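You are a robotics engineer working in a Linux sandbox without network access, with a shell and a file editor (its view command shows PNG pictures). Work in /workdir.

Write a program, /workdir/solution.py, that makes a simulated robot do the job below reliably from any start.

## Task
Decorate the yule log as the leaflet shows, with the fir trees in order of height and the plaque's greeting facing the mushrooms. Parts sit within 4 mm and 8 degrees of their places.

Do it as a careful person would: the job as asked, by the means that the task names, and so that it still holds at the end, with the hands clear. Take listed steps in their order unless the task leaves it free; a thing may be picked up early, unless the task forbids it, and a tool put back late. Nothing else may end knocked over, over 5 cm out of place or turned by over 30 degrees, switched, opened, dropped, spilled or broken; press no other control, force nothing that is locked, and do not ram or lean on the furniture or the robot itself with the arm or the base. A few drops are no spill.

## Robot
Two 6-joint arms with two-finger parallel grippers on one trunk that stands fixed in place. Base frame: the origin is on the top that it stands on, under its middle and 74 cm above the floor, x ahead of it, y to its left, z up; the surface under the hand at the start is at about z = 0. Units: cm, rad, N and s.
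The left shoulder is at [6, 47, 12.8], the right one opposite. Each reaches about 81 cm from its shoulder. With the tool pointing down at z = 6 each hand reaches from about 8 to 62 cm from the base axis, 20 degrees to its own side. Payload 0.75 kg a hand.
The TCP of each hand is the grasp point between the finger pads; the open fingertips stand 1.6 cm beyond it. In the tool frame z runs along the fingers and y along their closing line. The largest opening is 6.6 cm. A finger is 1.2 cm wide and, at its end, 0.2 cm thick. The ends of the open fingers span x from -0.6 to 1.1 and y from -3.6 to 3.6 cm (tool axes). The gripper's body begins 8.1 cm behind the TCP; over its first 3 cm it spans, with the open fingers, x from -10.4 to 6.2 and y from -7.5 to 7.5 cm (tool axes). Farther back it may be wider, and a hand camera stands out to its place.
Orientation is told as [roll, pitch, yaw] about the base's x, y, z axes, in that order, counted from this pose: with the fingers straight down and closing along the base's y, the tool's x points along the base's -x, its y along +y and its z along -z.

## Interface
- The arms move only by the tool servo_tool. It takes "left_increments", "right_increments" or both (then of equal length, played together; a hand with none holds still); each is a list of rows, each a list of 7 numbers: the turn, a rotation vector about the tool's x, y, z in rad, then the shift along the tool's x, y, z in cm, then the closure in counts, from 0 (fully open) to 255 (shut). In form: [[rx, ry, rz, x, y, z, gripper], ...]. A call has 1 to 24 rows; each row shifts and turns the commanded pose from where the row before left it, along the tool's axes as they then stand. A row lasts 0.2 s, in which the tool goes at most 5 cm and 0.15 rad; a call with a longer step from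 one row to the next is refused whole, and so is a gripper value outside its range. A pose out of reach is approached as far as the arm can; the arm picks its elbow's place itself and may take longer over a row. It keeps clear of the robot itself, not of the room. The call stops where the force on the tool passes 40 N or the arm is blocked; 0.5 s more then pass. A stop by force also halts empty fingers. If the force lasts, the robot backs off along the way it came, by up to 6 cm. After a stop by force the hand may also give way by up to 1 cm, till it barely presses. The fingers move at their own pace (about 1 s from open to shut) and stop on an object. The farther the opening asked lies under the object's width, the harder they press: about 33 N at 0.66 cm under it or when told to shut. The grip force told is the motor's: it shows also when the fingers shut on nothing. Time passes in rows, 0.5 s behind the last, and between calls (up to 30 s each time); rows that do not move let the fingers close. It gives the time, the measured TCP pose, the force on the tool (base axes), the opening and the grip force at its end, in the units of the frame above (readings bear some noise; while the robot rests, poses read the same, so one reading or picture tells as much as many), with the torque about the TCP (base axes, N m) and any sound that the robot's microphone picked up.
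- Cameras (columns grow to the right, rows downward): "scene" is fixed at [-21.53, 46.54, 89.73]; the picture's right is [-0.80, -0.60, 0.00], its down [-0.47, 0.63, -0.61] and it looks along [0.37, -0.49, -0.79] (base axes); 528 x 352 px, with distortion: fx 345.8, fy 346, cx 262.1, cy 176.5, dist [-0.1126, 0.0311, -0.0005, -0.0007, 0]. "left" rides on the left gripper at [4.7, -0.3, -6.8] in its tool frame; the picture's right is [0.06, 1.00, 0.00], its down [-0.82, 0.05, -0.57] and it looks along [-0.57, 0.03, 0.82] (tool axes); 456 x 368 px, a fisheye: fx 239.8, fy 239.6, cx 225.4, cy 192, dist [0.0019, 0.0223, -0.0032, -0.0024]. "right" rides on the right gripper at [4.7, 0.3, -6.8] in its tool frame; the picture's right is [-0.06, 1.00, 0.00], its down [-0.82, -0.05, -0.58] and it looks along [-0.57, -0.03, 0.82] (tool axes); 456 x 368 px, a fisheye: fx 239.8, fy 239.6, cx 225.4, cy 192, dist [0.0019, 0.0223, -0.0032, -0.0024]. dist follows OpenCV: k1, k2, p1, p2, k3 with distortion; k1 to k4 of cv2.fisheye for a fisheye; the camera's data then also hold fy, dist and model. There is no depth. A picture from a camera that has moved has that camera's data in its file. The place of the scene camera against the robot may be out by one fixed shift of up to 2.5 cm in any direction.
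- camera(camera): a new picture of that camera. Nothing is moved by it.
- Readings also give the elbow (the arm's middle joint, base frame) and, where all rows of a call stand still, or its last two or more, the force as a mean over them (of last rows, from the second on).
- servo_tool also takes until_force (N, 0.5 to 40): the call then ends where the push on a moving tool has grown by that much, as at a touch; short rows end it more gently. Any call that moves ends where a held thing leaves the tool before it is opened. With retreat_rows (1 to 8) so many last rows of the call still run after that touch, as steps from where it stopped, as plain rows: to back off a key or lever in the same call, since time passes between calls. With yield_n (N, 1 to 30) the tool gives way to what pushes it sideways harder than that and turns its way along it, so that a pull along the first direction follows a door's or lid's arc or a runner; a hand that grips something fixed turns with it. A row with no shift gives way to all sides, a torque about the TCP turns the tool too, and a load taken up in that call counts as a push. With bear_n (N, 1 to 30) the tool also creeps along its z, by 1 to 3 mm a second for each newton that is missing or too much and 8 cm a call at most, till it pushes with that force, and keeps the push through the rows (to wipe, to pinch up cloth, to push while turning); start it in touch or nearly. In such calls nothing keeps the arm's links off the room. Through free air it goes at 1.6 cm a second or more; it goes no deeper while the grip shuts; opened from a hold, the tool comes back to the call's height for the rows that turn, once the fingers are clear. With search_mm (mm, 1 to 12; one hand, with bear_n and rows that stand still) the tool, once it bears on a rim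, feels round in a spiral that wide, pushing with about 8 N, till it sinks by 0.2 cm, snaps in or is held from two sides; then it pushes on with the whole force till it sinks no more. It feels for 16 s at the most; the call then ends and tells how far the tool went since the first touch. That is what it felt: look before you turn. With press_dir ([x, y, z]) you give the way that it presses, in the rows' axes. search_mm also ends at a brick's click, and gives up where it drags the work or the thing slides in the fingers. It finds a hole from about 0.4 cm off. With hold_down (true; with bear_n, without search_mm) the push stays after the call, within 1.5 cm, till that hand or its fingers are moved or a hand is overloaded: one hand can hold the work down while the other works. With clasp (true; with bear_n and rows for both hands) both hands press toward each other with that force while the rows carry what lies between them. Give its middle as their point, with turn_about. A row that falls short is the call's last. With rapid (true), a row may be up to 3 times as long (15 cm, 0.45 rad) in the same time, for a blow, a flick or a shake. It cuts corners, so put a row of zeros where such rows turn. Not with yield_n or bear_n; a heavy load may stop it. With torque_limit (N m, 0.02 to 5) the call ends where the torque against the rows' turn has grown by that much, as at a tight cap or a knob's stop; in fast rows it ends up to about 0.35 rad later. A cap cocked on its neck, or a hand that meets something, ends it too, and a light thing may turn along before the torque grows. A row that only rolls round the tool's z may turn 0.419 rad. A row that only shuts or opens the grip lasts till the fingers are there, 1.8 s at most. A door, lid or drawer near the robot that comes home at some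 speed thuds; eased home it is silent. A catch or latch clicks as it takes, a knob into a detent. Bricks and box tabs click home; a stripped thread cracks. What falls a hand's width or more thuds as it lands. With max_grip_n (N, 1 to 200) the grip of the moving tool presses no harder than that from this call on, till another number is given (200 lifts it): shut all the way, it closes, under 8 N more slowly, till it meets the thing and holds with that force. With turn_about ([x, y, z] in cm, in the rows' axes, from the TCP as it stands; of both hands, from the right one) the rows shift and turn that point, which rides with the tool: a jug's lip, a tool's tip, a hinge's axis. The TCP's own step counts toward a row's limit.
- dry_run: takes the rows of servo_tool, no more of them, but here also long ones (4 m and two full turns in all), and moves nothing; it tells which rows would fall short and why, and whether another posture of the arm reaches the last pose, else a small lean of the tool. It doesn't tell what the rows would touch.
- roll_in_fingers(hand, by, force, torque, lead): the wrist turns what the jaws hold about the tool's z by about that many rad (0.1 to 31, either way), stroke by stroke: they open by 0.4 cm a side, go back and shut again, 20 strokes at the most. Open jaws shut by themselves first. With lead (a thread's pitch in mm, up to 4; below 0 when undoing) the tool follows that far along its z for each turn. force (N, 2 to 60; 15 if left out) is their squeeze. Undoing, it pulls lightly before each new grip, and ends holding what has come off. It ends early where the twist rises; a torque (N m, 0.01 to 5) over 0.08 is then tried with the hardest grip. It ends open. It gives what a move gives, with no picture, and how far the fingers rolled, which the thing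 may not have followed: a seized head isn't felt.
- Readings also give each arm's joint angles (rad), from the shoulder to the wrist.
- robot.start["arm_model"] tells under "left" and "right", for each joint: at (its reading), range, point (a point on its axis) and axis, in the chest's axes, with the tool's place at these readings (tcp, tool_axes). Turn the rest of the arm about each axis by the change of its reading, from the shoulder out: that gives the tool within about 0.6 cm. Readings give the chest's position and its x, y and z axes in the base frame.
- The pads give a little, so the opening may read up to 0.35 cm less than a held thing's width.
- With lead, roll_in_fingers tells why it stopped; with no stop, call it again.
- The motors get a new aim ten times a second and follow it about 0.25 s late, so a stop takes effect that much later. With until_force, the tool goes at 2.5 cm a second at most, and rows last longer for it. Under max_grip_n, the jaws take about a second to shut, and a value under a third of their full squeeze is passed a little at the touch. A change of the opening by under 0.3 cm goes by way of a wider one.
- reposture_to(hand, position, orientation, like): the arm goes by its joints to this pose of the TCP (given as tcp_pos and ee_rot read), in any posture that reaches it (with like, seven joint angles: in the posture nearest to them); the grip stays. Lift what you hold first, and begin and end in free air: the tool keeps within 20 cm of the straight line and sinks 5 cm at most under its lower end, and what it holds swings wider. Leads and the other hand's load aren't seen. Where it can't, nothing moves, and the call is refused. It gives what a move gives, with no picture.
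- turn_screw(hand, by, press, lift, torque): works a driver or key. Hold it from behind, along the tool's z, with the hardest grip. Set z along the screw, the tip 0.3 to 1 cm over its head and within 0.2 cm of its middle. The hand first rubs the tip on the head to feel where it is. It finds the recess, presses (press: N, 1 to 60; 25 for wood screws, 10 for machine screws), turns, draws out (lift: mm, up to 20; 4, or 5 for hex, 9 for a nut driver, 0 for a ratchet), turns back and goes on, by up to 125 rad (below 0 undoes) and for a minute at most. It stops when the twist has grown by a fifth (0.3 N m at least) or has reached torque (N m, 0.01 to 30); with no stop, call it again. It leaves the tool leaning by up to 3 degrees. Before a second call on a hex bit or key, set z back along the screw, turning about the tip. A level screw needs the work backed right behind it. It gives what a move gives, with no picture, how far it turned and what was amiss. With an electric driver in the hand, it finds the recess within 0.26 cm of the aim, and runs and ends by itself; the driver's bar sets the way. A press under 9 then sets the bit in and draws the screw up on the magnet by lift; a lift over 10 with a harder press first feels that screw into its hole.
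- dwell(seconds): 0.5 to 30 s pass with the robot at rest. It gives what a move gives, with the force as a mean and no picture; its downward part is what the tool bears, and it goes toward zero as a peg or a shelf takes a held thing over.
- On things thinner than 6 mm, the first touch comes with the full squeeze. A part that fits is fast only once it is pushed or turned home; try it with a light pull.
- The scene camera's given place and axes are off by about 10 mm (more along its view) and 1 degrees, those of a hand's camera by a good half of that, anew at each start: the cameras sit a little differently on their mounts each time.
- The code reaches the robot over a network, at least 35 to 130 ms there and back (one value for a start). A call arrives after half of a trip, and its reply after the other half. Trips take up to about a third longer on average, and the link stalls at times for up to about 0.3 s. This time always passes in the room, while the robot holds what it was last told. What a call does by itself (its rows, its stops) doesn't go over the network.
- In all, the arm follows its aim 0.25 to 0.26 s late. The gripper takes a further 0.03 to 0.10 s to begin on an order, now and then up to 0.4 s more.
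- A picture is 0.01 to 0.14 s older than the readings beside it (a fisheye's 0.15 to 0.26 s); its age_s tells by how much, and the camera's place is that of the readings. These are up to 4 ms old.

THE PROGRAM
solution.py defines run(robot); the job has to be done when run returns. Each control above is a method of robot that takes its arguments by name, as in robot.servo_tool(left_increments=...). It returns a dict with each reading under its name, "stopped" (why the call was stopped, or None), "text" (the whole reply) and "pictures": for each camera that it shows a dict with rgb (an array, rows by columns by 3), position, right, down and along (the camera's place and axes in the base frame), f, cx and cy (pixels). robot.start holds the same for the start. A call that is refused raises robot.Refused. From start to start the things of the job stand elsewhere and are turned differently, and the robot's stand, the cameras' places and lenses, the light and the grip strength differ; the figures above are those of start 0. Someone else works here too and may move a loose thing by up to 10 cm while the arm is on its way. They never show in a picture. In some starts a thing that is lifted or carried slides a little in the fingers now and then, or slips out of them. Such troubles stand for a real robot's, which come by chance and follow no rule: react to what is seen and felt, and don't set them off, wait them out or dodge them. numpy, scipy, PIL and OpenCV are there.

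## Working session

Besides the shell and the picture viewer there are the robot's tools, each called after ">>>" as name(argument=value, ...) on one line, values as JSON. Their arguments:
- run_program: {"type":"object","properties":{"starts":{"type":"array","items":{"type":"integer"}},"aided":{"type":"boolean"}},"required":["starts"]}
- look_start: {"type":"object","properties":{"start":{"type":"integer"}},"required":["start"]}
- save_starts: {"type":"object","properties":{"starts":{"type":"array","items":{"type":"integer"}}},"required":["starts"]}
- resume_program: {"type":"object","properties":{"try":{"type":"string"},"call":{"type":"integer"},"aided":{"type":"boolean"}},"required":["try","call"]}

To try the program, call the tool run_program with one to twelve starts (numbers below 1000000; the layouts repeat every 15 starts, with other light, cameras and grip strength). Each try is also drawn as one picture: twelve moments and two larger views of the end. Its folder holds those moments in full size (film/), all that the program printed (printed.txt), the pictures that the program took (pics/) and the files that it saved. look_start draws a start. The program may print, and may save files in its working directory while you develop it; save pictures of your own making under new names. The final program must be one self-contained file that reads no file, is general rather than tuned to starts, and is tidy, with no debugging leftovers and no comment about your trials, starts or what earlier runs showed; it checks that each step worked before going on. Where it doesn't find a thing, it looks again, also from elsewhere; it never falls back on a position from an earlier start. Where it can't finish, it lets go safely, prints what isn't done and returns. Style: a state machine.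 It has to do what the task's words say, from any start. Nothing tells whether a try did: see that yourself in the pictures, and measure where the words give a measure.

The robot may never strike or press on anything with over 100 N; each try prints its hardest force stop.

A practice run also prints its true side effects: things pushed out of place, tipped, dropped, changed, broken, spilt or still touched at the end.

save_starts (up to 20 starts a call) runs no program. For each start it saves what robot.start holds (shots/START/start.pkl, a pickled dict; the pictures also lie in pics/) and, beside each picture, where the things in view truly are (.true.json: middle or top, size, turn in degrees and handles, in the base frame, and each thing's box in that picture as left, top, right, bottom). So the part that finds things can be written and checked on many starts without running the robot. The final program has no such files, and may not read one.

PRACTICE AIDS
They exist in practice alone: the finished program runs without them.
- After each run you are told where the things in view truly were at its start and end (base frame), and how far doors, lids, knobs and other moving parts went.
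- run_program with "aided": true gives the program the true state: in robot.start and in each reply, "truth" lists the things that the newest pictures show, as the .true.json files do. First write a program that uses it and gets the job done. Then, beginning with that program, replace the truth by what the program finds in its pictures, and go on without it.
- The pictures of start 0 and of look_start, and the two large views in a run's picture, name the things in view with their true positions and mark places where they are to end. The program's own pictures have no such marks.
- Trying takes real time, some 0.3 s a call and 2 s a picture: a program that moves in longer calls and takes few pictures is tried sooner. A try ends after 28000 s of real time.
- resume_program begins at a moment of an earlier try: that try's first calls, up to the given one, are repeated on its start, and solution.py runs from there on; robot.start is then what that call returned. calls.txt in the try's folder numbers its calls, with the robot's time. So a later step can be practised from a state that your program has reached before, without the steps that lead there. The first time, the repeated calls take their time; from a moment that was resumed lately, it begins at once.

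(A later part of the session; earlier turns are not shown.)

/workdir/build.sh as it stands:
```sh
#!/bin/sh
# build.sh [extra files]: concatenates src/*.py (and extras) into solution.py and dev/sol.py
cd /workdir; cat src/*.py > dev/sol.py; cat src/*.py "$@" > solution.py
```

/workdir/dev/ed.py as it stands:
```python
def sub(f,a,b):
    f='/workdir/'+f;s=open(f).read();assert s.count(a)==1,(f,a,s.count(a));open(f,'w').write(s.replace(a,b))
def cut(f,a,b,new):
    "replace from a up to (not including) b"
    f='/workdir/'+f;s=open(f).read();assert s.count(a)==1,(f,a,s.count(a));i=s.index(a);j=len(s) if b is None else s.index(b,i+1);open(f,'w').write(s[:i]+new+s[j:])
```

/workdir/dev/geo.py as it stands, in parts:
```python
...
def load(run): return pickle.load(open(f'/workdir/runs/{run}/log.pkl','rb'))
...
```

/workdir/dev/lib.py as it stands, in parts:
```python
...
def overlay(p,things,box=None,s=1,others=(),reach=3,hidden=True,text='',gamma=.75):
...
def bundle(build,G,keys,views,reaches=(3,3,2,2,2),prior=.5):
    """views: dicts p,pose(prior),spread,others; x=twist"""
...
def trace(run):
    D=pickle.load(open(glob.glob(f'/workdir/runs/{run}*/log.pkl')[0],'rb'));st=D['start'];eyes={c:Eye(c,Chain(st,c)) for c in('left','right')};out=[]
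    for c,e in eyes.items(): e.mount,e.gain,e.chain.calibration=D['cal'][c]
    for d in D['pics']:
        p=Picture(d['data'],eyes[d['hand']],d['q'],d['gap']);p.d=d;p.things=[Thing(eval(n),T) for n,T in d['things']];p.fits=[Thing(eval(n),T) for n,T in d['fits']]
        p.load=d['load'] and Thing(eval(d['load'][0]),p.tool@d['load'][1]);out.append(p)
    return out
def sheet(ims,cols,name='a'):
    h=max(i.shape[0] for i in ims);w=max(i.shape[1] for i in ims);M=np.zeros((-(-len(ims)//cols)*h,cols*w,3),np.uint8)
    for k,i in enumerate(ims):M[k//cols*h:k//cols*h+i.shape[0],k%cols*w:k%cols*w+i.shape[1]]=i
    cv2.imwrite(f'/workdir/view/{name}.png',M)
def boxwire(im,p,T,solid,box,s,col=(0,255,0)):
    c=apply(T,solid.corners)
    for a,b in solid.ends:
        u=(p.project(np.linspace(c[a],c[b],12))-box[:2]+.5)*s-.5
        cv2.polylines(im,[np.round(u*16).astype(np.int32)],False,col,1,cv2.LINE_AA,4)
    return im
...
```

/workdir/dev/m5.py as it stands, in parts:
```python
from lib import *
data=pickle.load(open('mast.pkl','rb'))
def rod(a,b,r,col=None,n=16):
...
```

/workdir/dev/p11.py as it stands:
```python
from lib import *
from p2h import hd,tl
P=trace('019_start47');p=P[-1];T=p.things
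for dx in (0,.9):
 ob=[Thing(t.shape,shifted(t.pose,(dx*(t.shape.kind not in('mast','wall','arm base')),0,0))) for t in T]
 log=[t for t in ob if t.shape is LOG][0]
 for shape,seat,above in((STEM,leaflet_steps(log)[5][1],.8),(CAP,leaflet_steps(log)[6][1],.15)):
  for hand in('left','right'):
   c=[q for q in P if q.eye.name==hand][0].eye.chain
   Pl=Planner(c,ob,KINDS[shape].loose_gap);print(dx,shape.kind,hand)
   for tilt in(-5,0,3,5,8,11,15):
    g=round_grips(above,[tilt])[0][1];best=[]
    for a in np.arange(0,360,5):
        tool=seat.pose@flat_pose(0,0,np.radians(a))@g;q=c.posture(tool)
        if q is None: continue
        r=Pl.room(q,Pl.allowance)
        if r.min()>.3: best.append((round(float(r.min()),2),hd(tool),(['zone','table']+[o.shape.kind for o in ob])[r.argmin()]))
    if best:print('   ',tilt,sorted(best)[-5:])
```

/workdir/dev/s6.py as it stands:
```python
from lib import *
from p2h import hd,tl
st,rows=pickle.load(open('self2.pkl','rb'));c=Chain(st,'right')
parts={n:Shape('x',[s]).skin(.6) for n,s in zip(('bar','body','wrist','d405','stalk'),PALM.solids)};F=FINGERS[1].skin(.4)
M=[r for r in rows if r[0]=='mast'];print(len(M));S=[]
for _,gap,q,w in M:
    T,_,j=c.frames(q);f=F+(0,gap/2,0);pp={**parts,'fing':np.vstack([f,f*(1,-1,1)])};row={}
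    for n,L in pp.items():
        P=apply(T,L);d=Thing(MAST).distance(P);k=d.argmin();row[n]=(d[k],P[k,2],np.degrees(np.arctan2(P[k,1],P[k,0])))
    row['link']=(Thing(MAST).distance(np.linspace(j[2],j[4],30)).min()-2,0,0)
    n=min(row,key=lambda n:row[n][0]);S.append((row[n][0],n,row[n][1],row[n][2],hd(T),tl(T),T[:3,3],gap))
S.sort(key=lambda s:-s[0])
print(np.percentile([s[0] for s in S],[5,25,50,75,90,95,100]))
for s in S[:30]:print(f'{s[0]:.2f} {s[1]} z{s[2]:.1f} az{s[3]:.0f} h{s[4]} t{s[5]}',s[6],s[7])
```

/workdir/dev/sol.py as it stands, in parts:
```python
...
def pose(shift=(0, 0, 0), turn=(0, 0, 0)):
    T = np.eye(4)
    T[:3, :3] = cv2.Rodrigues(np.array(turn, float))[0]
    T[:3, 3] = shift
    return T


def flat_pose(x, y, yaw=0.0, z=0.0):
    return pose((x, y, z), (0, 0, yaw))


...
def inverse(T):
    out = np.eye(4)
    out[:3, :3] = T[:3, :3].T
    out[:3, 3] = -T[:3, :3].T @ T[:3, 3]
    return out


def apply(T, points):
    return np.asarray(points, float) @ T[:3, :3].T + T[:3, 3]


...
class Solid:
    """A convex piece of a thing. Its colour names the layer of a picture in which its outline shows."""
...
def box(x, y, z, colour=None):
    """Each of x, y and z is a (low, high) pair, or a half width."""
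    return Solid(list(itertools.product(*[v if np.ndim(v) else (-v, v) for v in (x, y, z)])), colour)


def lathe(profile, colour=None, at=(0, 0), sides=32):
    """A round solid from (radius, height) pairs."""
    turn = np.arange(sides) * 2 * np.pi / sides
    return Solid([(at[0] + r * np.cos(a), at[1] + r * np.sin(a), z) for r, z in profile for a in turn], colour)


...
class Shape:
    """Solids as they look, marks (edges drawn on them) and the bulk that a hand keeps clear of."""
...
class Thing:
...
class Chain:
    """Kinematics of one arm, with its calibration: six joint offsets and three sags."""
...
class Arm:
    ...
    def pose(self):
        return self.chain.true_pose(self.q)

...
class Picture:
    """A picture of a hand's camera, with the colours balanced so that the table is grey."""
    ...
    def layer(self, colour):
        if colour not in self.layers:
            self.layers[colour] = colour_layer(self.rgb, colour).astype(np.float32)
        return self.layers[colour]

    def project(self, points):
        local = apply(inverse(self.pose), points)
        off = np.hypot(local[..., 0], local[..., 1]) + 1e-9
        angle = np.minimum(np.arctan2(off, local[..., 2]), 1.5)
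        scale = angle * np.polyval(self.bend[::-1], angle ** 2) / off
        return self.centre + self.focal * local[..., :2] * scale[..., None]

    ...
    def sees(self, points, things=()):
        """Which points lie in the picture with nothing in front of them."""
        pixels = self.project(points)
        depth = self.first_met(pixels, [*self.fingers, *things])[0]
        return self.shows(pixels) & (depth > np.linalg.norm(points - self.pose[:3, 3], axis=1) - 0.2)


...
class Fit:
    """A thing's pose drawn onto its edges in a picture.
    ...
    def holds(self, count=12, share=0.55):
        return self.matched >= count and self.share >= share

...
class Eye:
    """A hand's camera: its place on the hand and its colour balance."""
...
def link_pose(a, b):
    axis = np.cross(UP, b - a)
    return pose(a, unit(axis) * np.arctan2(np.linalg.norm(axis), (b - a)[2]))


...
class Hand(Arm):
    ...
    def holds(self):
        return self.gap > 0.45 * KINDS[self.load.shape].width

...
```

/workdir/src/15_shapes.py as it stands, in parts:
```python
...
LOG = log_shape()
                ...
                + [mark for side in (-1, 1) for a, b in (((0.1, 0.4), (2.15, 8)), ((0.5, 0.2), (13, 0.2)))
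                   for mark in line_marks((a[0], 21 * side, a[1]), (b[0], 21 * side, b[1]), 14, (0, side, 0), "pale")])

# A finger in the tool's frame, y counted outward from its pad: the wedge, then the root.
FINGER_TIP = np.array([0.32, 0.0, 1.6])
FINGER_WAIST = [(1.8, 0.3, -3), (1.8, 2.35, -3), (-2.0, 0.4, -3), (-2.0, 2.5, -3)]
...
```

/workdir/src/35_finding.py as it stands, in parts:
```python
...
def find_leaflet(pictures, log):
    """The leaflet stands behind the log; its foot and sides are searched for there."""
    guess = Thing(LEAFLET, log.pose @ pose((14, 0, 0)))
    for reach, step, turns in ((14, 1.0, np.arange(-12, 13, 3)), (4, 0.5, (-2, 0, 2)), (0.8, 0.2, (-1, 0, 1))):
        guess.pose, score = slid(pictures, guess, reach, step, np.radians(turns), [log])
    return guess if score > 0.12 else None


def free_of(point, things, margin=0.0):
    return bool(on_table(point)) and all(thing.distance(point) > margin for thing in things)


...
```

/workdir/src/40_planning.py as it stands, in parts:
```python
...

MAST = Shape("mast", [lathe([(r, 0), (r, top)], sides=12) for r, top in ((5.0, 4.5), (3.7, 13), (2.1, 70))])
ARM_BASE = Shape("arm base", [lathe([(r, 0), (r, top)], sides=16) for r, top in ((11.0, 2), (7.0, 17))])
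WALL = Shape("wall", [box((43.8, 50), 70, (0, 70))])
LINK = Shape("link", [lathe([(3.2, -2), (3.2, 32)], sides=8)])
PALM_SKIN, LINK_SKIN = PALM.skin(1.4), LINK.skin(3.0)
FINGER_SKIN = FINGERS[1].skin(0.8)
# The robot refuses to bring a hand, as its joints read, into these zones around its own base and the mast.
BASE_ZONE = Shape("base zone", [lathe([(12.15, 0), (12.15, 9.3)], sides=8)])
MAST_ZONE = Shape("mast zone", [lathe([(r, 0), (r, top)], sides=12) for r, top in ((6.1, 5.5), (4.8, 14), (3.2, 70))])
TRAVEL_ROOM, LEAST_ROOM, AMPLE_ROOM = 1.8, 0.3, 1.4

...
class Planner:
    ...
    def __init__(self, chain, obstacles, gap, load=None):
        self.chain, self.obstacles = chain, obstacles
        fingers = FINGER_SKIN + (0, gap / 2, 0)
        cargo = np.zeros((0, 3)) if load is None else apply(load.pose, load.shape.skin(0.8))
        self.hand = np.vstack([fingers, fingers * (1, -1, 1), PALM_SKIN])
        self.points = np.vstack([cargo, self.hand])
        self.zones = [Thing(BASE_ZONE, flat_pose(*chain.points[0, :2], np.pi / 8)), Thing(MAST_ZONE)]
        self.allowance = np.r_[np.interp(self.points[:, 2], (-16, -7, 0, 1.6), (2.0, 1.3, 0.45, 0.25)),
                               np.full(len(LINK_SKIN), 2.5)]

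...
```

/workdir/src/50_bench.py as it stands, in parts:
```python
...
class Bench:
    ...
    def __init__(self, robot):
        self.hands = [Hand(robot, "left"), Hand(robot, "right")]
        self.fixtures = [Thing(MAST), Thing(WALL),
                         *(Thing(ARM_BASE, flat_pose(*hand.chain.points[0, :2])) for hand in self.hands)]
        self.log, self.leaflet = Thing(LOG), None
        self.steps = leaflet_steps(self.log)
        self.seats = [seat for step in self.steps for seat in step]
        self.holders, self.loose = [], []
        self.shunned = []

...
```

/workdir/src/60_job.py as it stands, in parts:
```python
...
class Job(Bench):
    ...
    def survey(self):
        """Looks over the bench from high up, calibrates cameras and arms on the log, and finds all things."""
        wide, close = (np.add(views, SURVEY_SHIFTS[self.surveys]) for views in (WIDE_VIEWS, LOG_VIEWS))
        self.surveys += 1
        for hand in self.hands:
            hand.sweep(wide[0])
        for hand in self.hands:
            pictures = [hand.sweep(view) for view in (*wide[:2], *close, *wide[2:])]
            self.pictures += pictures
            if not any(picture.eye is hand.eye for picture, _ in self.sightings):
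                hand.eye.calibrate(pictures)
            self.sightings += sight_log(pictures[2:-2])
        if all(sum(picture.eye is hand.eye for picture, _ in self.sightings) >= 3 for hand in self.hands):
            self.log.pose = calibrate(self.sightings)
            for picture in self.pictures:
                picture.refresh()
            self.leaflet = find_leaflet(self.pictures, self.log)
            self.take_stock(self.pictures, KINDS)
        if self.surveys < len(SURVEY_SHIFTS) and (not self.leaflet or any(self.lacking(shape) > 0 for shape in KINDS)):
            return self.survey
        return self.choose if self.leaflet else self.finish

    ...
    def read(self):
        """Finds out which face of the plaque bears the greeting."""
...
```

View /workdir/view/a.png

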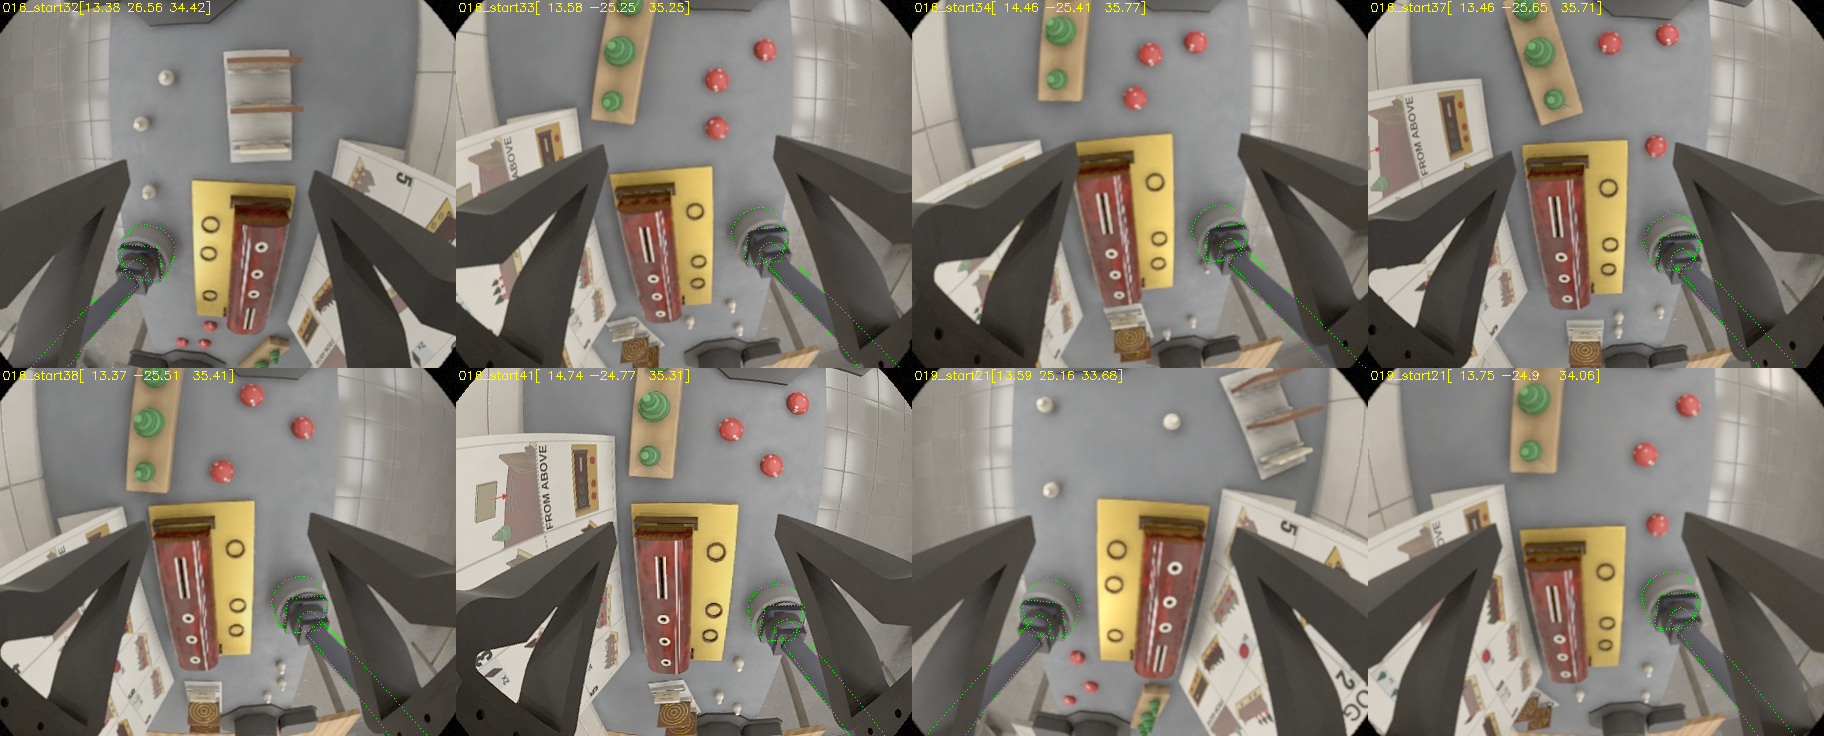

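```bash
cd /workdir/dev && cat > m6.py <<'E'
from lib import *
data=pickle.load(open('mast.pkl','rb'))
def rod(a,b,r,col=None,n=24):
    T=link_pose(np.array(a,float),np.array(b,float));L=np.linalg.norm(np.subtract(b,a));return Solid(apply(T,lathe([(r,0),(r,L)],sides=n).corners),col)
def build(G): return Shape('m',[lathe([(G['r'],0),(G['r'],G['h'])],'any'),rod((G['x'],0,14),(G['x2'],0,40),G['p'],'any'),box(3,3,(4,6)),rod((0,0,5),(G['x']-.2,0,14.5),2.6)])
G=dict(r=4.8,h=4.,x=-2.,x2=-8.,p=1.6)
views=[dict(p=p,pose=W,spread=(.12,.12,.08,.002,.002,.002)) for run,W,P in data[::2] for p in P]
for it in range(2): bundle(build,G,list(G),views,(6,4,3,2),prior=1.)
sh=build(G);ims=[]
for run,W,P in data[:14]:
    for p in P:
        c=p.pose[:3,3]
        if abs(c[1])>abs(c[0])*.8 and p.sees(np.array([[-2,0,16.]]))[0] and len(ims)<4:
            b=np.array([0,0]);im=overlay(p,[Thing(sh,W)],((0,0,10),60,70),3,gamma=.6);ims.append(im)
sheet(ims,4)
foot=Shape('f',[lathe([(G['r'],0),(G['r'],G['h'])],'any'),box(3.3,3.3,(4,12))])
for run,W,P in data:
    F=[Fit(p,Thing(foot),(.7,.5,.05,.002,.002,.002),(9,6,4,3,2)) for p in P]
    print(run,W[:2,3],np.median([f.pose[:2,3] for f in F],axis=0)-W[:2,3],np.array([f.pose[0,3]-W[0,3] for f in F]),np.array([f.share for f in F]))
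E
python m6.py
```

```text
med 0.504 r=4.889(0.012) h=4.364(0.048) x=-1.764(0.120) x2=-8.907(0.273) p=1.586(0.020)
med 0.487 r=4.903(0.015) h=4.372(0.032) x=-1.754(0.042) x2=-9.745(0.532) p=1.606(0.012)
016_start30 [-0.41 -0.11] [0.13 0.06] [ 0.29 -0.03  0.52 -0.07] [0.7  0.92 0.7  0.91]
016_start31 [-0.69  0.08] [0.16 0.04] [ 0.16  0.01 -0.07  0.75  0.56  0.14  0.91] [0.78 1.   0.92 0.66 0.95 0.93 0.77]
016_start32 [-0.62 -0.22] [0.47 0.2 ] [0.07 0.1  0.62 0.82 0.47] [0.72 0.92 0.75 0.68 0.95]
016_start33 [-0.23  0.13] [0.22 0.04] [0.16 0.31 0.22 0.09 0.22] [0.94 0.71 0.71 0.82 0.82]
016_start34 [0.36 0.21] [-0.03 -0.07] [-0.03 -0.24 -0.01 -0.23 -0.03] [0.95 0.55 0.81 0.62 0.76]
016_start35 [-0.41 -0.24] [0.11 0.13] [0.12 0.12 0.1  0.08] [0.95 0.74 0.68 0.83]
016_start37 [-0.64 -0.12] [0.2  0.06] [0.04 0.19 0.36 0.21 0.16 0.34] [0.95 0.84 1.   0.96 0.76 0.83]
016_start38 [-0.04 -0.2 ] [ 0.1  -0.01] [0.1  0.12 0.11 0.02] [0.85 0.92 0.84 0.83]
016_start40 [-0.24 -0.42] [0.2  0.05] [ 0.28  0.34  0.33  0.12  0.07 -0.02] [0.88 0.68 0.86 0.47 0.94 0.92]
016_start41 [ 0.1  -0.34] [0.02 0.07] [ 0.08 -0.03  0.03  0.  ] [0.9  0.89 0.81 0.89]
016_start42 [-0.27 -0.19] [ 0.38 -0.  ] [1.   0.18 0.26 0.49] [0.8  0.85 0.77 0.89]
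016_start43 [0.07 0.09] [0.07 0.  ] [0.08 0.06 0.13 0.03] [0.94 0.82 1.   0.85]
019_start21 [ 0.38 -0.03] [-0.02  0.06] [-0.03  0.04 -0.62 -0.  ] [0.82 0.84 0.58 0.82]
019_start24 [-0.08  0.18] [-0.01 -0.01] [-0.38  0.44  0.28 -0.15 -0.05  0.04] [0.83 0.57 0.84 0.82 0.91 0.92]
019_start27 [-0.32 -0.1 ] [0.13 0.01] [0.01 0.01 0.24 0.29] [0.91 0.81 0.95 0.84]
019_start29 [-0.41 -0.04] [ 0.26 -0.04] [0.26 0.25 0.14 0.28 0.48 0.26] [0.91 0.83 0.83 0.78 1.   0.81]
019_start44 [-0.02 -0.03] [-0.    0.05] [-0.21 -0.   -0.   -0.12  0.38  0.07] [0.94 0.94 0.82 0.75 0.76 0.83]
019_start45 [-0.28  0.09] [0.08 0.04] [ 0.05  0.22 -0.12  0.08  0.67] [0.81 0.83 1.   0.7  0.81]
019_start46 [-1.04  0.09] [ 0.36 -0.08] [0.24 0.36 0.67] [0.86 0.78 0.74]
019_start47 [-1.   -0.17] [0.31 0.08] [0.31 0.26 0.46 0.16 0.86] [0.89 0.68 0.76 0.77 0.82]
019_start48 [-0.03  0.18] [-0.2  -0.06] [-0.46  0.27 -0.49  0.06] [0.79 0.81 0.7  0.76]
019_start49 [0.54 0.18] [-0.19 -0.02] [-0.65 -0.37  0.04 -0.68  0.04 -0.01] [0.82 0.61 0.66 0.72 0.93 0.72]
019_start50 [-0.5  -0.26] [0.08 0.04] [0.29 0.13 0.04 0.  ] [0.67 0.87 0.89 0.89]
019_start7 [-0.8  -0.08] [0.25 0.11] [ 0.25  0.76  0.24  0.14 -0.04  0.27] [0.79 0.84 1.   1.   0.92 1.  ]
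```

View /workdir/view/a.png

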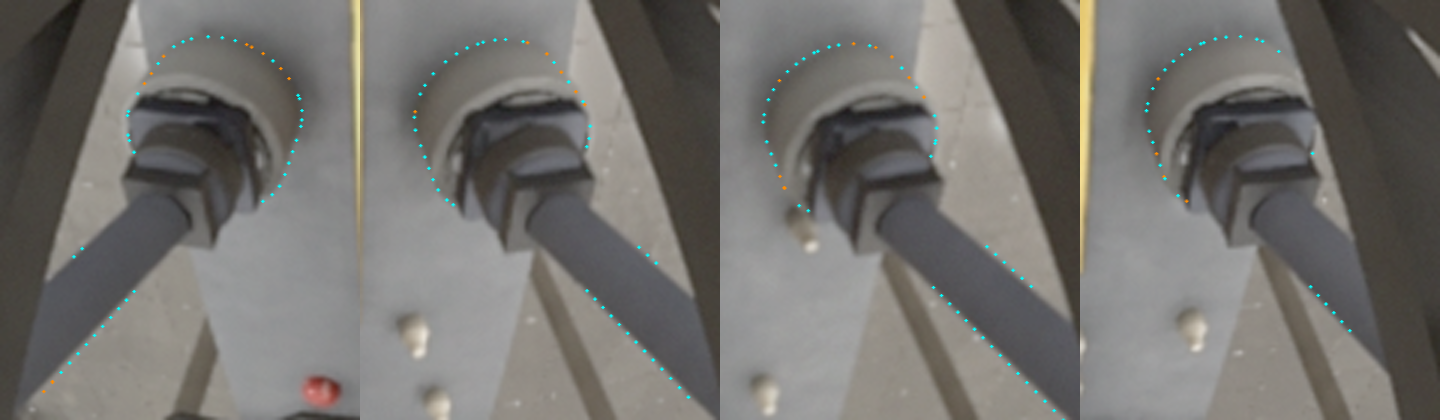

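```bash
cd /workdir/dev && cat > m7.py <<'E'
from lib import *
data=pickle.load(open('mast.pkl','rb'))
L=pose((0.7,0,6),(0,-np.radians(17),0))
sh=Shape('m',[lathe([(4.9,0),(4.9,4.4)],'any'),box(3.2,3.2,(4.4,6)),Solid(apply(L,box(2.4,2.4,(0,6.)).corners)),Solid(apply(L,lathe([(1.6,0),(1.6,60)],sides=12).corners))])
ims=[]
for run,W,P in data[2:4]+data[14:16]:
    for p in P:
        c=p.pose[:3,3]
        if p.sees(np.array([[-1,0,12.]]))[0] and len(ims)<10:
            u=p.project(np.array([0,0,9.]));b=(int(np.clip(u[0]-55,0,456-110)),int(np.clip(u[1]-60,0,368-120)));b=np.array(b+(b[0]+110,b[1]+120));im=overlay(p,[],tuple(b),3,gamma=.55)
            for s in sh.solids[1:3]:boxwire(im,p,W,s,b,3)
            ims.append(im)
sheet(ims,5)
E
python m7.py
```

```text
(no output)
```

View /workdir/view/a.png

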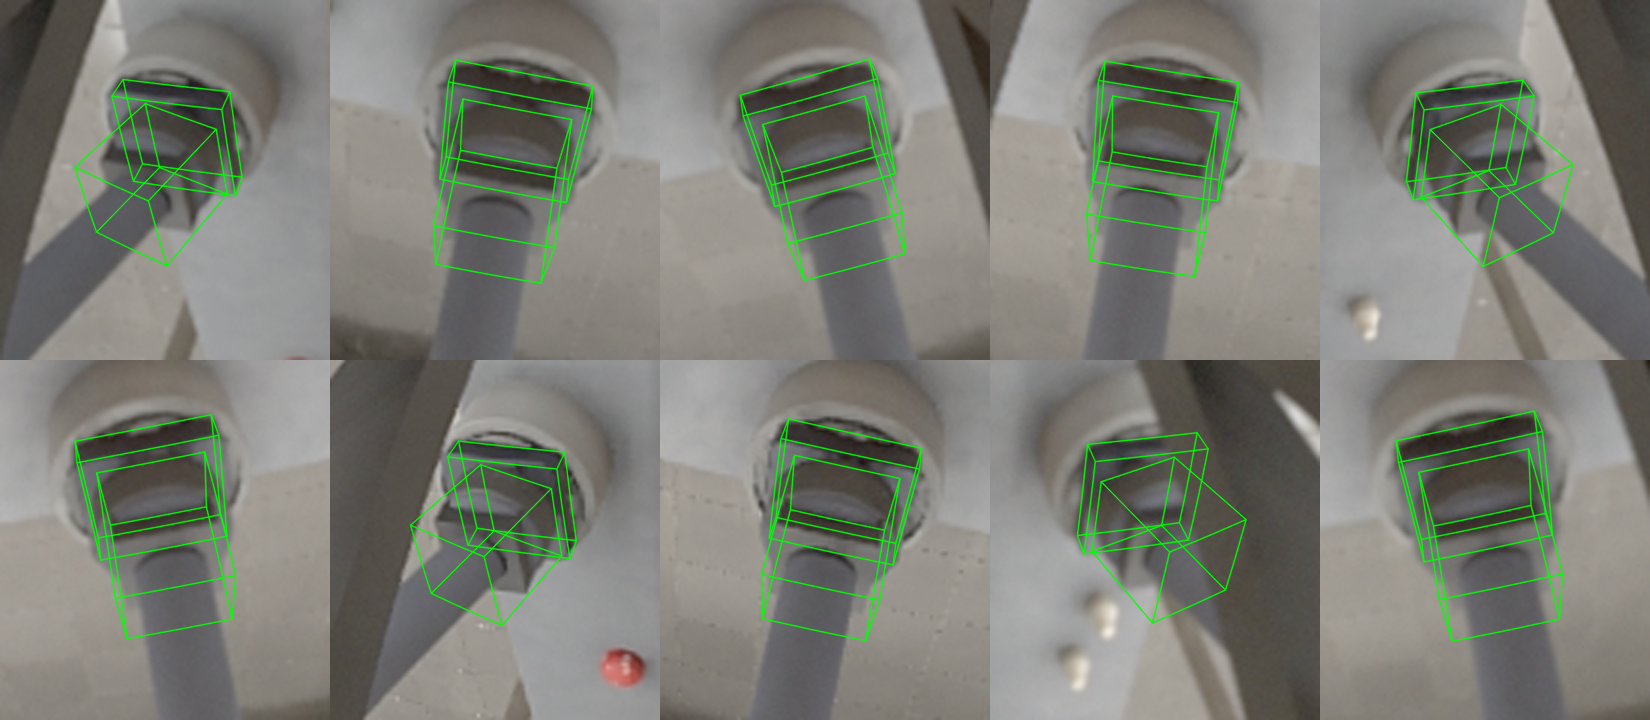

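```bash
cd /workdir/dev && python - <<'E'
from ed import *
sub('src/40_planning.py','''MAST = Shape("mast", [lathe([(r, 0), (r, top)], sides=12) for r, top in ((5.0, 4.5), (3.7, 13), (2.1, 70))])
''','''MAST_POLE = apply(pose((0.7, 0, 6), (0, np.radians(-17), 0)), lathe([(2.0, 0), (2.0, 60)], sides=12).corners)
MAST = Shape("mast", [lathe([(4.9, 0), (4.9, 4.4)], "any"), box(3.4, 3.4, (4.4, 6.3)), box(2.8, 2.8, (6.3, 11.5)),
                      Solid(MAST_POLE)])
''')
sub('src/40_planning.py','''# The robot refuses to bring a hand, as its joints read, into these zones around its own base and the mast.
''','''# The robot refuses to bring a hand, as its joints read, into the mast or this zone around its own base.
''')
sub('src/40_planning.py','''MAST_ZONE = Shape("mast zone", [lathe([(r, 0), (r, top)], sides=12) for r, top in ((6.1, 5.5), (4.8, 14), (3.2, 70))])
''','')
sub('src/40_planning.py','Thing(MAST_ZONE)]','Thing(MAST)]')
E
cd .. && ./build.sh && cd dev && python s6.py | head -14; python p11.py 2>&1 | head -40
```

```text
297
[-1.75 -1.13 -0.82 -0.47  0.01  0.25  2.15]
2.15 link z0.0 az0 h348 t54 [16.53  5.6  11.32] 4.3
1.84 link z0.0 az0 h344 t48 [16.06  7.39  4.7 ] 2.8
1.15 bar z12.5 az-43 h331 t51 [14.94 -0.98  8.84] 2.8
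0.62 fing z3.5 az-66 h315 t-14 [ 4.61 -4.37  4.88] 4.3
0.48 fing z10.0 az-52 h279 t-7 [ 6.65 -4.88  5.66] 6.6
0.46 fing z3.8 az-62 h115 t47 [ 4.32 -5.31  4.8 ] 2.8
0.38 d405 z13.9 az-54 h68 t11 [ 0.76 -7.18  3.56] 4.3
0.37 fing z6.7 az-136 h41 t17 [-2.12 -7.    3.7 ] 6.6
0.37 fing z3.4 az-30 h131 t27 [ 7.8 -0.9  4.6] 6.6
0.35 fing z4.8 az-121 h17 t47 [-3.12 -7.17  5.59] 4.3
0.34 fing z4.7 az-72 h102 t15 [ 6.45 -4.98  2.02] 6.6
0.33 fing z4.5 az-36 h299 t-24 [ 7.25 -2.74  4.7 ] 4.3
0 stem left
    0 [(0.38, 210, 'zone'), (0.38, 345, 'tree'), (0.41, 340, 'tree'), (0.44, 5, 'tree'), (0.48, 215, 'zone')]
    3 [(0.4, 150, 'tree'), (0.41, 330, 'tree'), (0.45, 345, 'tree'), (0.52, 335, 'tree'), (0.66, 340, 'mast')]
    5 [(0.44, 0, 'mast'), (0.44, 340, 'mast'), (0.53, 335, 'mast'), (0.54, 330, 'tree'), (0.56, 325, 'log')]
    8 [(0.36, 330, 'mast'), (0.53, 325, 'mast')]
    11 [(0.35, 35, 'zone'), (0.44, 325, 'zone')]
0 stem right
    0 [(0.44, 5, 'tree'), (0.49, 145, 'mast'), (0.49, 150, 'mast'), (0.49, 210, 'mast'), (0.49, 215, 'mast')]
    3 [(0.41, 150, 'tree'), (0.41, 330, 'tree'), (0.45, 345, 'tree'), (0.52, 335, 'tree'), (0.66, 340, 'mast')]
    5 [(0.44, 0, 'mast'), (0.44, 340, 'mast'), (0.53, 335, 'mast'), (0.54, 330, 'tree'), (0.56, 325, 'log')]
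    8 [(0.36, 330, 'mast'), (0.53, 325, 'mast')]
    11 [(0.44, 325, 'mast'), (0.5, 35, 'mast')]
    15 [(0.3, 35, 'mast')]
0 cap left
    -5 [(0.62, 355, 'tree'), (0.65, 350, 'tree'), (0.66, 330, 'tree'), (0.71, 145, 'mast'), (0.71, 345, 'tree')]
    0 [(1.05, 10, 'tree'), (1.05, 15, 'tree'), (1.05, 345, 'tree'), (1.05, 350, 'tree'), (1.05, 355, 'tree')]
    3 [(0.93, 335, 'mast'), (0.96, 215, 'zone'), (1.01, 145, 'tree'), (1.03, 140, 'tree'), (1.09, 325, 'tree')]
    5 [(0.88, 330, 'mast'), (0.89, 30, 'mast'), (0.89, 145, 'tree'), (0.9, 215, 'tree'), (0.99, 325, 'mast')]
    8 [(0.63, 145, 'tree'), (0.64, 30, 'mast'), (0.67, 320, 'mast'), (0.76, 215, 'tree'), (0.8, 325, 'mast')]
    11 [(0.4, 30, 'mast'), (0.4, 235, 'tree'), (0.48, 215, 'tree'), (0.54, 320, 'mast'), (0.58, 325, 'mast')]
    15 [(0.3, 35, 'zone'), (0.34, 320, 'mast'), (0.38, 325, 'mast')]
0 cap right
    -5 [(0.71, 145, 'mast'), (0.71, 150, 'mast'), (0.71, 215, 'mast'), (0.71, 345, 'tree'), (0.78, 210, 'mast')]
    0 [(1.05, 10, 'tree'), (1.05, 15, 'tree'), (1.05, 345, 'tree'), (1.05, 350, 'tree'), (1.05, 355, 'tree')]
    3 [(0.93, 335, 'mast'), (1.01, 145, 'tree'), (1.03, 140, 'tree'), (1.05, 215, 'tree'), (1.09, 325, 'tree')]
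    5 [(0.89, 30, 'mast'), (0.89, 145, 'tree'), (0.9, 215, 'tree'), (0.92, 35, 'mast'), (0.99, 325, 'mast')]
    8 [(0.64, 30, 'mast'), (0.67, 320, 'mast'), (0.75, 35, 'mast'), (0.76, 215, 'tree'), (0.8, 325, 'mast')]
    11 [(0.4, 235, 'tree'), (0.48, 215, 'tree'), (0.54, 320, 'mast'), (0.58, 325, 'mast'), (0.6, 35, 'mast')]
    15 [(0.34, 320, 'mast'), (0.38, 325, 'mast'), (0.41, 35, 'mast')]
0.9 stem left
    -5 [(0.32, 140, 'zone')]
    0 [(0.41, 220, 'log'), (0.41, 340, 'tree'), (0.44, 5, 'tree'), (0.5, 210, 'mast'), (0.5, 215, 'mast')]
    3 [(0.4, 150, 'tree'), (0.41, 330, 'tree'), (0.45, 345, 'tree'), (0.52, 335, 'tree'), (0.73, 340, 'tree')]
    5 [(0.51, 345, 'tree'), (0.54, 330, 'tree'), (0.56, 325, 'log'), (0.67, 335, 'tree'), (0.92, 340, 'tree')]
    8 [(0.66, 355, 'tree'), (0.68, 345, 'mast'), (0.74, 330, 'tree'), (0.74, 340, 'mast'), (0.84, 335, 'mast')]
    11 [(0.55, 335, 'mast'), (0.56, 25, 'mast'), (0.6, 325, 'mast'), (0.63, 30, 'tree'), (0.7, 330, 'mast')]
    15 [(0.31, 35, 'zone'), (0.35, 330, 'mast'), (0.37, 30, 'mast')]
0.9 stem right
    -5 [(0.36, 140, 'mast')]
    0 [(0.49, 150, 'mast'), (0.49, 155, 'mast'), (0.49, 205, 'tree'), (0.49, 210, 'mast'), (0.49, 215, 'mast')]
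```

```bash
cd /workdir/dev && python - <<'E'
from ed import *
s=open('/workdir/src/40_planning.py').read();i=s.index('MAST_POLE =');j=s.index('LINK = Shape')
block=s[i:j];open('/workdir/src/40_planning.py','w').write(s[:i]+s[j:])
sub('src/15_shapes.py','''# A finger in the tool's frame''',block+'''
# A finger in the tool's frame''')
sub('src/15_shapes.py','''"pale")])

MAST_POLE''','''"pale")])
MAST_POLE''')
sub('src/35_finding.py','''def free_of(''','''def find_mast(pictures):
    """The calibrated frame may be shifted a little against the robot's own, so the mast is found by its foot."""
    mast = Thing(MAST)
    pictures = [picture for picture in pictures if picture.sees(np.array([[4.0, 0, 4.4]]))[0]]
    for reaches in ((12, 8, 5, 3, 2), (6, 4, 3, 2)):
        fits = [Fit(picture, mast, (1.5, 0.5, 0.05, 0.002, 0.002, 0.002), reaches) for picture in pictures]
        if places := [fit.pose[:2, 3] for fit in fits if fit.holds(10, 0.7)]:
            mast.pose = flat_pose(*np.median(places, axis=0))
    return mast.pose


def free_of(''')
sub('src/50_bench.py','''        self.fixtures = [Thing(MAST), Thing(WALL),
                         *(Thing(ARM_BASE, flat_pose(*hand.chain.points[0, :2])) for hand in self.hands)]
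        self.log, self.leaflet = Thing(LOG), None''','''        self.mast, self.log, self.leaflet = Thing(MAST), Thing(LOG), None
        self.fixtures = [self.mast, Thing(WALL),
                         *(Thing(ARM_BASE, flat_pose(*hand.chain.points[0, :2])) for hand in self.hands)]''')
sub('src/60_job.py','''            self.leaflet = find_leaflet(self.pictures, self.log)
''','''            self.mast.pose, self.leaflet = find_mast(self.pictures), find_leaflet(self.pictures, self.log)
''')
E
cd .. && ./build.sh && cd dev && cat > m8.py <<'E'
from lib import *
runs=[f.split('/')[-2] for f in sorted(glob.glob('/workdir/runs/01[69]*/log.pkl'))];E=[]
for run in runs:
    D=pickle.load(open(f'/workdir/runs/{run}/log.pkl','rb'));st=D['start'];eyes={c:Eye(c,Chain(st,c)) for c in('left','right')}
    for c,e in eyes.items(): e.mount,e.gain,e.chain.calibration=D['cal'][c]
    d=next(d for d in D['pics'] if d['state']!='survey');lg=[T for n,T in d['things'] if n=='LOG'][0]
    tr=next(x for d in D['pics'] for x in d['truth'] if x['name']=='yule log')
    W=lg@inverse(flat_pose(*tr['centre'][:2],np.radians(tr['yaw']+90)))
    P=[Picture(d['data'],eyes[d['hand']],d['q'],d['gap']) for d in D['pics'] if d['state']=='survey']
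    E.append(np.r_[W[:2,3],find_mast(P)[:2,3]-W[:2,3]])
E=np.array(E);print(E.T)
E
python m8.py
```

```text
[[-0.41 -0.69 -0.62 -0.23  0.36 -0.41 -0.64 -0.04 -0.24  0.1  -0.27  0.07  0.38 -0.08 -0.32 -0.41 -0.02 -0.28 -1.04 -1.   -0.03  0.54 -0.5  -0.8 ]
 [-0.11  0.08 -0.22  0.13  0.21 -0.24 -0.12 -0.2  -0.42 -0.34 -0.19  0.09 -0.03  0.18 -0.1  -0.04 -0.03  0.09  0.09 -0.17  0.18  0.18 -0.26 -0.08]
 [-0.03  0.19  0.06  0.18 -0.07  0.11  0.19  0.07 -0.01  0.02  0.61  0.09  0.02  0.28  0.29  0.27 -0.16 -0.07  0.2   0.07 -0.02 -0.02 -0.    0.12]
 [-0.06  0.11  0.24 -0.02 -0.02  0.07 -0.01 -0.1   0.01  0.14  0.01 -0.05  0.06  0.17  0.02  0.06  0.12  0.06 -0.03  0.15  0.05 -0.03  0.02  0.1 ]]
```

```bash
cd /workdir && for s in 44 45; do echo ==== $s; grep -n -B14 -A3 "TROUBLE" runs/019_start$s/trace.txt | cut -c1-185; done
```

```text
==== 44
206-    fit tree 77/95 mm [0.77 0.14 0.05] deg [-0.19 -0.34 -1.21]
207-    fit tree 89/93 mm [ 1.55 -0.29  0.72] deg [-0.55 -2.18 -0.88]
208-    fit tree 81/100 mm [ 0.24  0.09 -0.08] deg [ 0.07 -0.22 -0.04]
209-== choose tall fir tree cpu 34 t 334.6
210-== fetch medium fir tree cpu 36 t 334.6
211-  move right 18 by [  4.78 -46.02  -4.61] miss mm [-1.11  6.08 -1.5 ] deg 1.6
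212-  pic 40 right tcp [ 23.45 -38.3    9.43] gap 5.72 believed [ 23.47 -38.43   4.29] truth tree [23.2, -39.0, 4.3] yaw 92.0 tilt 0
213-    fit tree 52/87 mm [1.05 0.5  0.67] deg [-0.11 -0.02 -0.05]
214-  move right 2 by [-0.07 -0.75 -2.88] miss mm [0.92 4.05 1.75] deg 1.3
215-  move right 1 by [-0.09 -0.4  -0.17] miss mm [0.76 2.99 1.11] deg 0.8
216-  move right 1 by [-0.08 -0.3  -0.11] miss mm [0.85 1.59 0.79] deg 0.7
217-  move right 1 by [-0.09 -0.16 -0.08] miss mm [0.74 1.91 0.79] deg 0.6
218-  pic 41 right tcp [ 23.24 -38.89   6.73] gap 5.72 believed [ 23.12 -38.62   4.36] truth tree [23.2, -39.0, 4.3] yaw 92.0 tilt 0
219-    fit tree 48/99 mm [ 1.6   0.4  -0.51] deg [-0.04  0.    0.  ]
220:## TROUBLE fetch medium fir tree the tree is not where it was
221-== recover medium fir tree cpu 37 t 351.6
222-  move left 1 by [0. 0. 0.] miss mm [-0.12  0.3   0.39] deg 0.1
223-  move right 1 by [0. 0. 0.] miss mm [ 1.61  1.1  -0.34] deg 0.4
--
239-    fit tree 33/36 mm [-0.72  2.18 -0.09] deg [ 0.01  0.02 -0.01]
240-    fit tree 42/43 mm [-0.1  -1.04 -0.25] deg [-0.01  0.02  0.01]
241-    fit tree 23/23 mm [2.57 1.2  0.03] deg [-0.01 -0.   -0.02]
242-    fit tree 14/23 mm [-0.98  1.61  0.24] deg [-0.01 -0.01 -0.01]
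243-    fit tree 6/7 mm [-0.35 -0.35 -0.01] deg [ 0. -0. -0.]
244-== choose medium fir tree cpu 39 t 389.5
245-== fetch medium fir tree cpu 41 t 389.5
246-  move right 23 by [-1.2  -2.78 -9.65] miss mm [0.88 1.69 0.1 ] deg 0.5
247-  pic 45 right tcp [ 23.52 -39.18   9.55] gap 5.68 believed [ 23.22 -39.02   4.29] truth tree [23.2, -39.0, 4.3] yaw 92.0 tilt 0
248-    fit tree 50/77 mm [-0.46 -0.74  0.73] deg [-0.02 -0.01 -0.03]
249-  move right 2 by [-0.04  0.23 -2.99] miss mm [ 1.58  0.54 -0.26] deg 0.5
250-  move right 1 by [-0.16 -0.05  0.03] miss mm [-0.22 -0.63 -0.5 ] deg 0.2
251-  pic 46 right tcp [ 23.27 -39.1    6.57] gap 5.68 believed [ 23.04 -38.72   4.36] truth tree [23.2, -39.0, 4.3] yaw 92.0 tilt 0
252-    fit tree 57/104 mm [ 1.27  0.12 -0.51] deg [0.06 0.   0.08]
253:## TROUBLE fetch medium fir tree the tree is not where it was
254-== recover medium fir tree cpu 41 t 409.4
255-  move left 1 by [0. 0. 0.] miss mm [-0.29  0.1   0.69] deg 0.1
256-  move right 1 by [0. 0. 0.] miss mm [ 1.4   0.49 -0.64] deg 0.2
==== 45
580-    fit cap 56/57 mm [1.65 0.01 0.06] deg [ 0.01 -0.1   0.  ]
581-    fit cap 52/57 mm [ 1.7   0.05 -0.02] deg [ 0.01 -0.32 -0.  ]
582-    fit cap 55/57 mm [ 1.65 -0.    0.04] deg [ 0.02 -0.23  0.02]
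583-  move right 3 by [-0.   -0.    1.92] miss mm [ 0.04 -0.11  0.4 ] deg 0.2
584-== carry right cap cpu 102 t 789.6
585-  move right 13 by [ 8.57 23.04  3.89] miss mm [ 0.44 -1.38  2.11] deg 0.5
586-  pic 81 right tcp [ 10.68 -10.83   7.62] gap 3.26 believed [ 11.35 -10.85   6.76] truth cap [11.8, -10.8, 6.9] yaw 132.0 tilt 0 onlog [-4.7 -8.6  6.9]
587-    fit cap 48/57 mm [-0.14 -0.    0.17] deg [ 0.02 -0.02  0.03]
588-    fit cap 57/57 mm [-0.11 -0.02  0.11] deg [0.   0.01 0.02]
589-    fit cap 46/56 mm [-0.28 -0.05  0.43] deg [ 0.   -0.12 -0.02]
590-    fit cap 56/57 mm [-0.16 -0.02  0.24] deg [ 0.04  0.04 -0.01]
591-    fit log 71/154 mm [-3.52  0.71 -0.43] deg [ 0.04 -0.09  0.24]
592-    fit log 71/155 mm [-0.92  0.29 -0.41] deg [ 0.02 -0.08  0.24]
593-    fit log 71/154 mm [-3.89  0.35 -0.43] deg [ 0.02 -0.07  0.24]
594:## TROUBLE carry right cap the log is not where it was
595-== recover right cap cpu 104 t 794.8
596-  move left 1 by [0. 0. 0.] miss mm [-0.4  -0.21 -0.4 ] deg 0.4
597-  move right 3 by [-0.   -0.    1.72] miss mm [ 0.73 -1.78  2.09] deg 0.2
--
714-  move right 5 by [-0.  -0.   4.5] miss mm [-0.48  0.14  0.86] deg 0.2
715-== verify left cap cpu 128 t 966.1
716-  pic 93 right tcp [11.95  6.5   9.91] gap 4.38 believed [11.5   6.25  4.26] truth cap [11.6, 6.4, 4.3] yaw 10.0 tilt 0 onlog [-4.9  8.6  4.3]
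717-    fit log 192/194 mm [-0.53 -0.66  0.61] deg [ 0.04  0.07 -0.02]
718-    fit cap 40/48 mm [0.62 1.25 0.15] deg [-0.09 -0.01  0.01]
719-    fit cap 41/48 mm [ 0.61  1.33 -0.04] deg [-0.1  -0.05 -0.01]
720-    fit cap 38/48 mm [ 0.88  1.39 -0.33] deg [-0.01  0.36  0.38]
721-    fit cap 43/48 mm [ 1.06  1.39 -0.69] deg [-0.2  -2.91 -0.84]
722-    fit cap 37/48 mm [ 0.11  0.07 -0.07] deg [-0.03 -0.01  0.01]
723-== choose left cap cpu 128 t 966.1
724-== fetch right cap cpu 131 t 966.1
725-  move right 14 by [ -8.74 -30.06  -3.48] miss mm [ 1.    1.69 -1.42] deg 0.3
726-  pic 94 right tcp [  3.18 -23.26   6.33] gap 5.55 believed [  3.22 -23.56   0.9 ] truth cap [-1.4, -14.8, 0.9] yaw 103.0 tilt 0
727-    fit cap 0/48 mm [0. 0. 0.] deg [0. 0. 0.]
728:## TROUBLE fetch right cap the cap is not where it was
729-== recover right cap cpu 132 t 978.8
730-  move left 1 by [0. 0. 0.] miss mm [-0.5  -0.99 -2.  ] deg 0.3
731-  move right 1 by [0. 0. 0.] miss mm [ 0.3  -0.61  0.29] deg 0.1
```

```bash
cd /workdir/dev && cat > v1.py <<'E'
from lib import *
ims=[]
P=trace('019_start44')
for n in(40,41,46): p=P[n];ims.append(overlay(p,p.fits[-1:],(p.fits[-1].middle,100,90),2.2,others=p.things,text=str(n)))
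p=P[41];L=p.layer('green');c=p.project(p.fits[-1].middle).astype(int);ims.append(cv2.resize(cv2.cvtColor((255*L[max(c[1]-90,0):c[1]+90,c[0]-100:c[0]+100]).astype(np.uint8),cv2.COLOR_GRAY2BGR),None,fx=2.2,fy=2.2))
P=trace('019_start45');p=P[81];ims.append(overlay(p,p.fits[-1:],None,1,others=p.things+[p.fits[1]]))
ims.append(cv2.cvtColor((255*p.layer('gold')).astype(np.uint8),cv2.COLOR_GRAY2BGR))
sheet(ims,4)
E
python v1.py; sed -n '597,625p' ../runs/019_start45/trace.txt | cut -c1-170 | grep -v "    fit"
```

```text
  move right 3 by [-0.   -0.    1.72] miss mm [ 0.73 -1.78  2.09] deg 0.2
  move right 8 by [-9.42 -4.98 -5.45] miss mm [1.89 3.03 2.26] deg 0.6
  move right 1 by [-0.19 -0.3  -0.25] miss mm [ 1.27 -0.05 -0.57] deg 0.1
  move right 1 by [-0.13  0.   -0.25] miss mm [ 1.6   0.28 -1.09] deg 0.2
  move right 1 by [-0.16 -0.03 -0.25] miss mm [ 1.4  -1.2  -0.49] deg 0.5
  move right 1 by [-0.14  0.12 -0.25] miss mm [ 0.44 -0.37 -1.23] deg 0.2
  move right 1 by [-0.04  0.04 -0.2 ] miss mm [ 0.75 -0.66 -0.52] deg 0.3
  move right 1 by [-0.07  0.07  0.05] miss mm [-0.34  0.65  0.26] deg 0.3
  move right 2 by [ 0.03 -0.06 -0.31] miss mm [0.66 0.86 0.24] deg 0.2
  move right 2 by [-0.07 -0.09 -0.34] miss mm [1.17 0.48 0.48] deg 0.2
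  move right 2 by [-0.12 -0.05 -0.36] miss mm [1.48 0.4  0.32] deg 0.2
  move right 2 by [-0.15 -0.04 -0.34] miss mm [0.9  0.12 0.74] deg 0.1
  move right 1 by [0. 0. 0.] miss mm [0.79 0.49 0.1 ] deg 0.0
  move right 5 by [ 0.  -0.   4.5] miss mm [-0.19  0.22 -0.85] deg 0.1
  move right 11 by [ 16.51 -18.09  19.92] miss mm [-3.34  1.15  0.09] deg 1.4
== choose right cap cpu 105 t 837.5
== fetch middle cap cpu 117 t 837.5
  move right 10 by [-15.82  18.04 -19.67] miss mm [1.45 0.2  0.25] deg 0.6
  pic 82 right tcp [  1.88 -15.66   6.39] gap 5.57 believed [  2.  -16.    0.9] truth cap [2.3, -15.8, 0.9] yaw 132.0 tilt 0
  move right 2 by [-0.05  0.11 -3.12] miss mm [1.2  2.05 1.84] deg 0.5
  move right 1 by [-0.12 -0.2  -0.18] miss mm [ 0.57 -1.34 -0.93] deg 0.3
  move right 1 by [-0.06  0.13  0.09] miss mm [0.39 2.06 0.74] deg 0.5
  move right 1 by [-0.04 -0.21 -0.07] miss mm [0.38 0.26 0.06] deg 0.1
  pic 83 right tcp [  1.78 -15.38   3.32] gap 5.57 believed [  1.98 -15.71   0.83] truth cap [2.3, -15.8, 0.9] yaw 132.0 tilt 0
  move right 1 by [ 0.07 -0.17 -1.54] miss mm [ 0.7  -0.57  0.11] deg 0.2
  pic 84 right tcp [  1.83 -15.41   1.81] gap 3.27 believed [  1.91 -15.5    0.86] truth cap [2.4, -15.7, 0.9] yaw 131.0 tilt 0
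```

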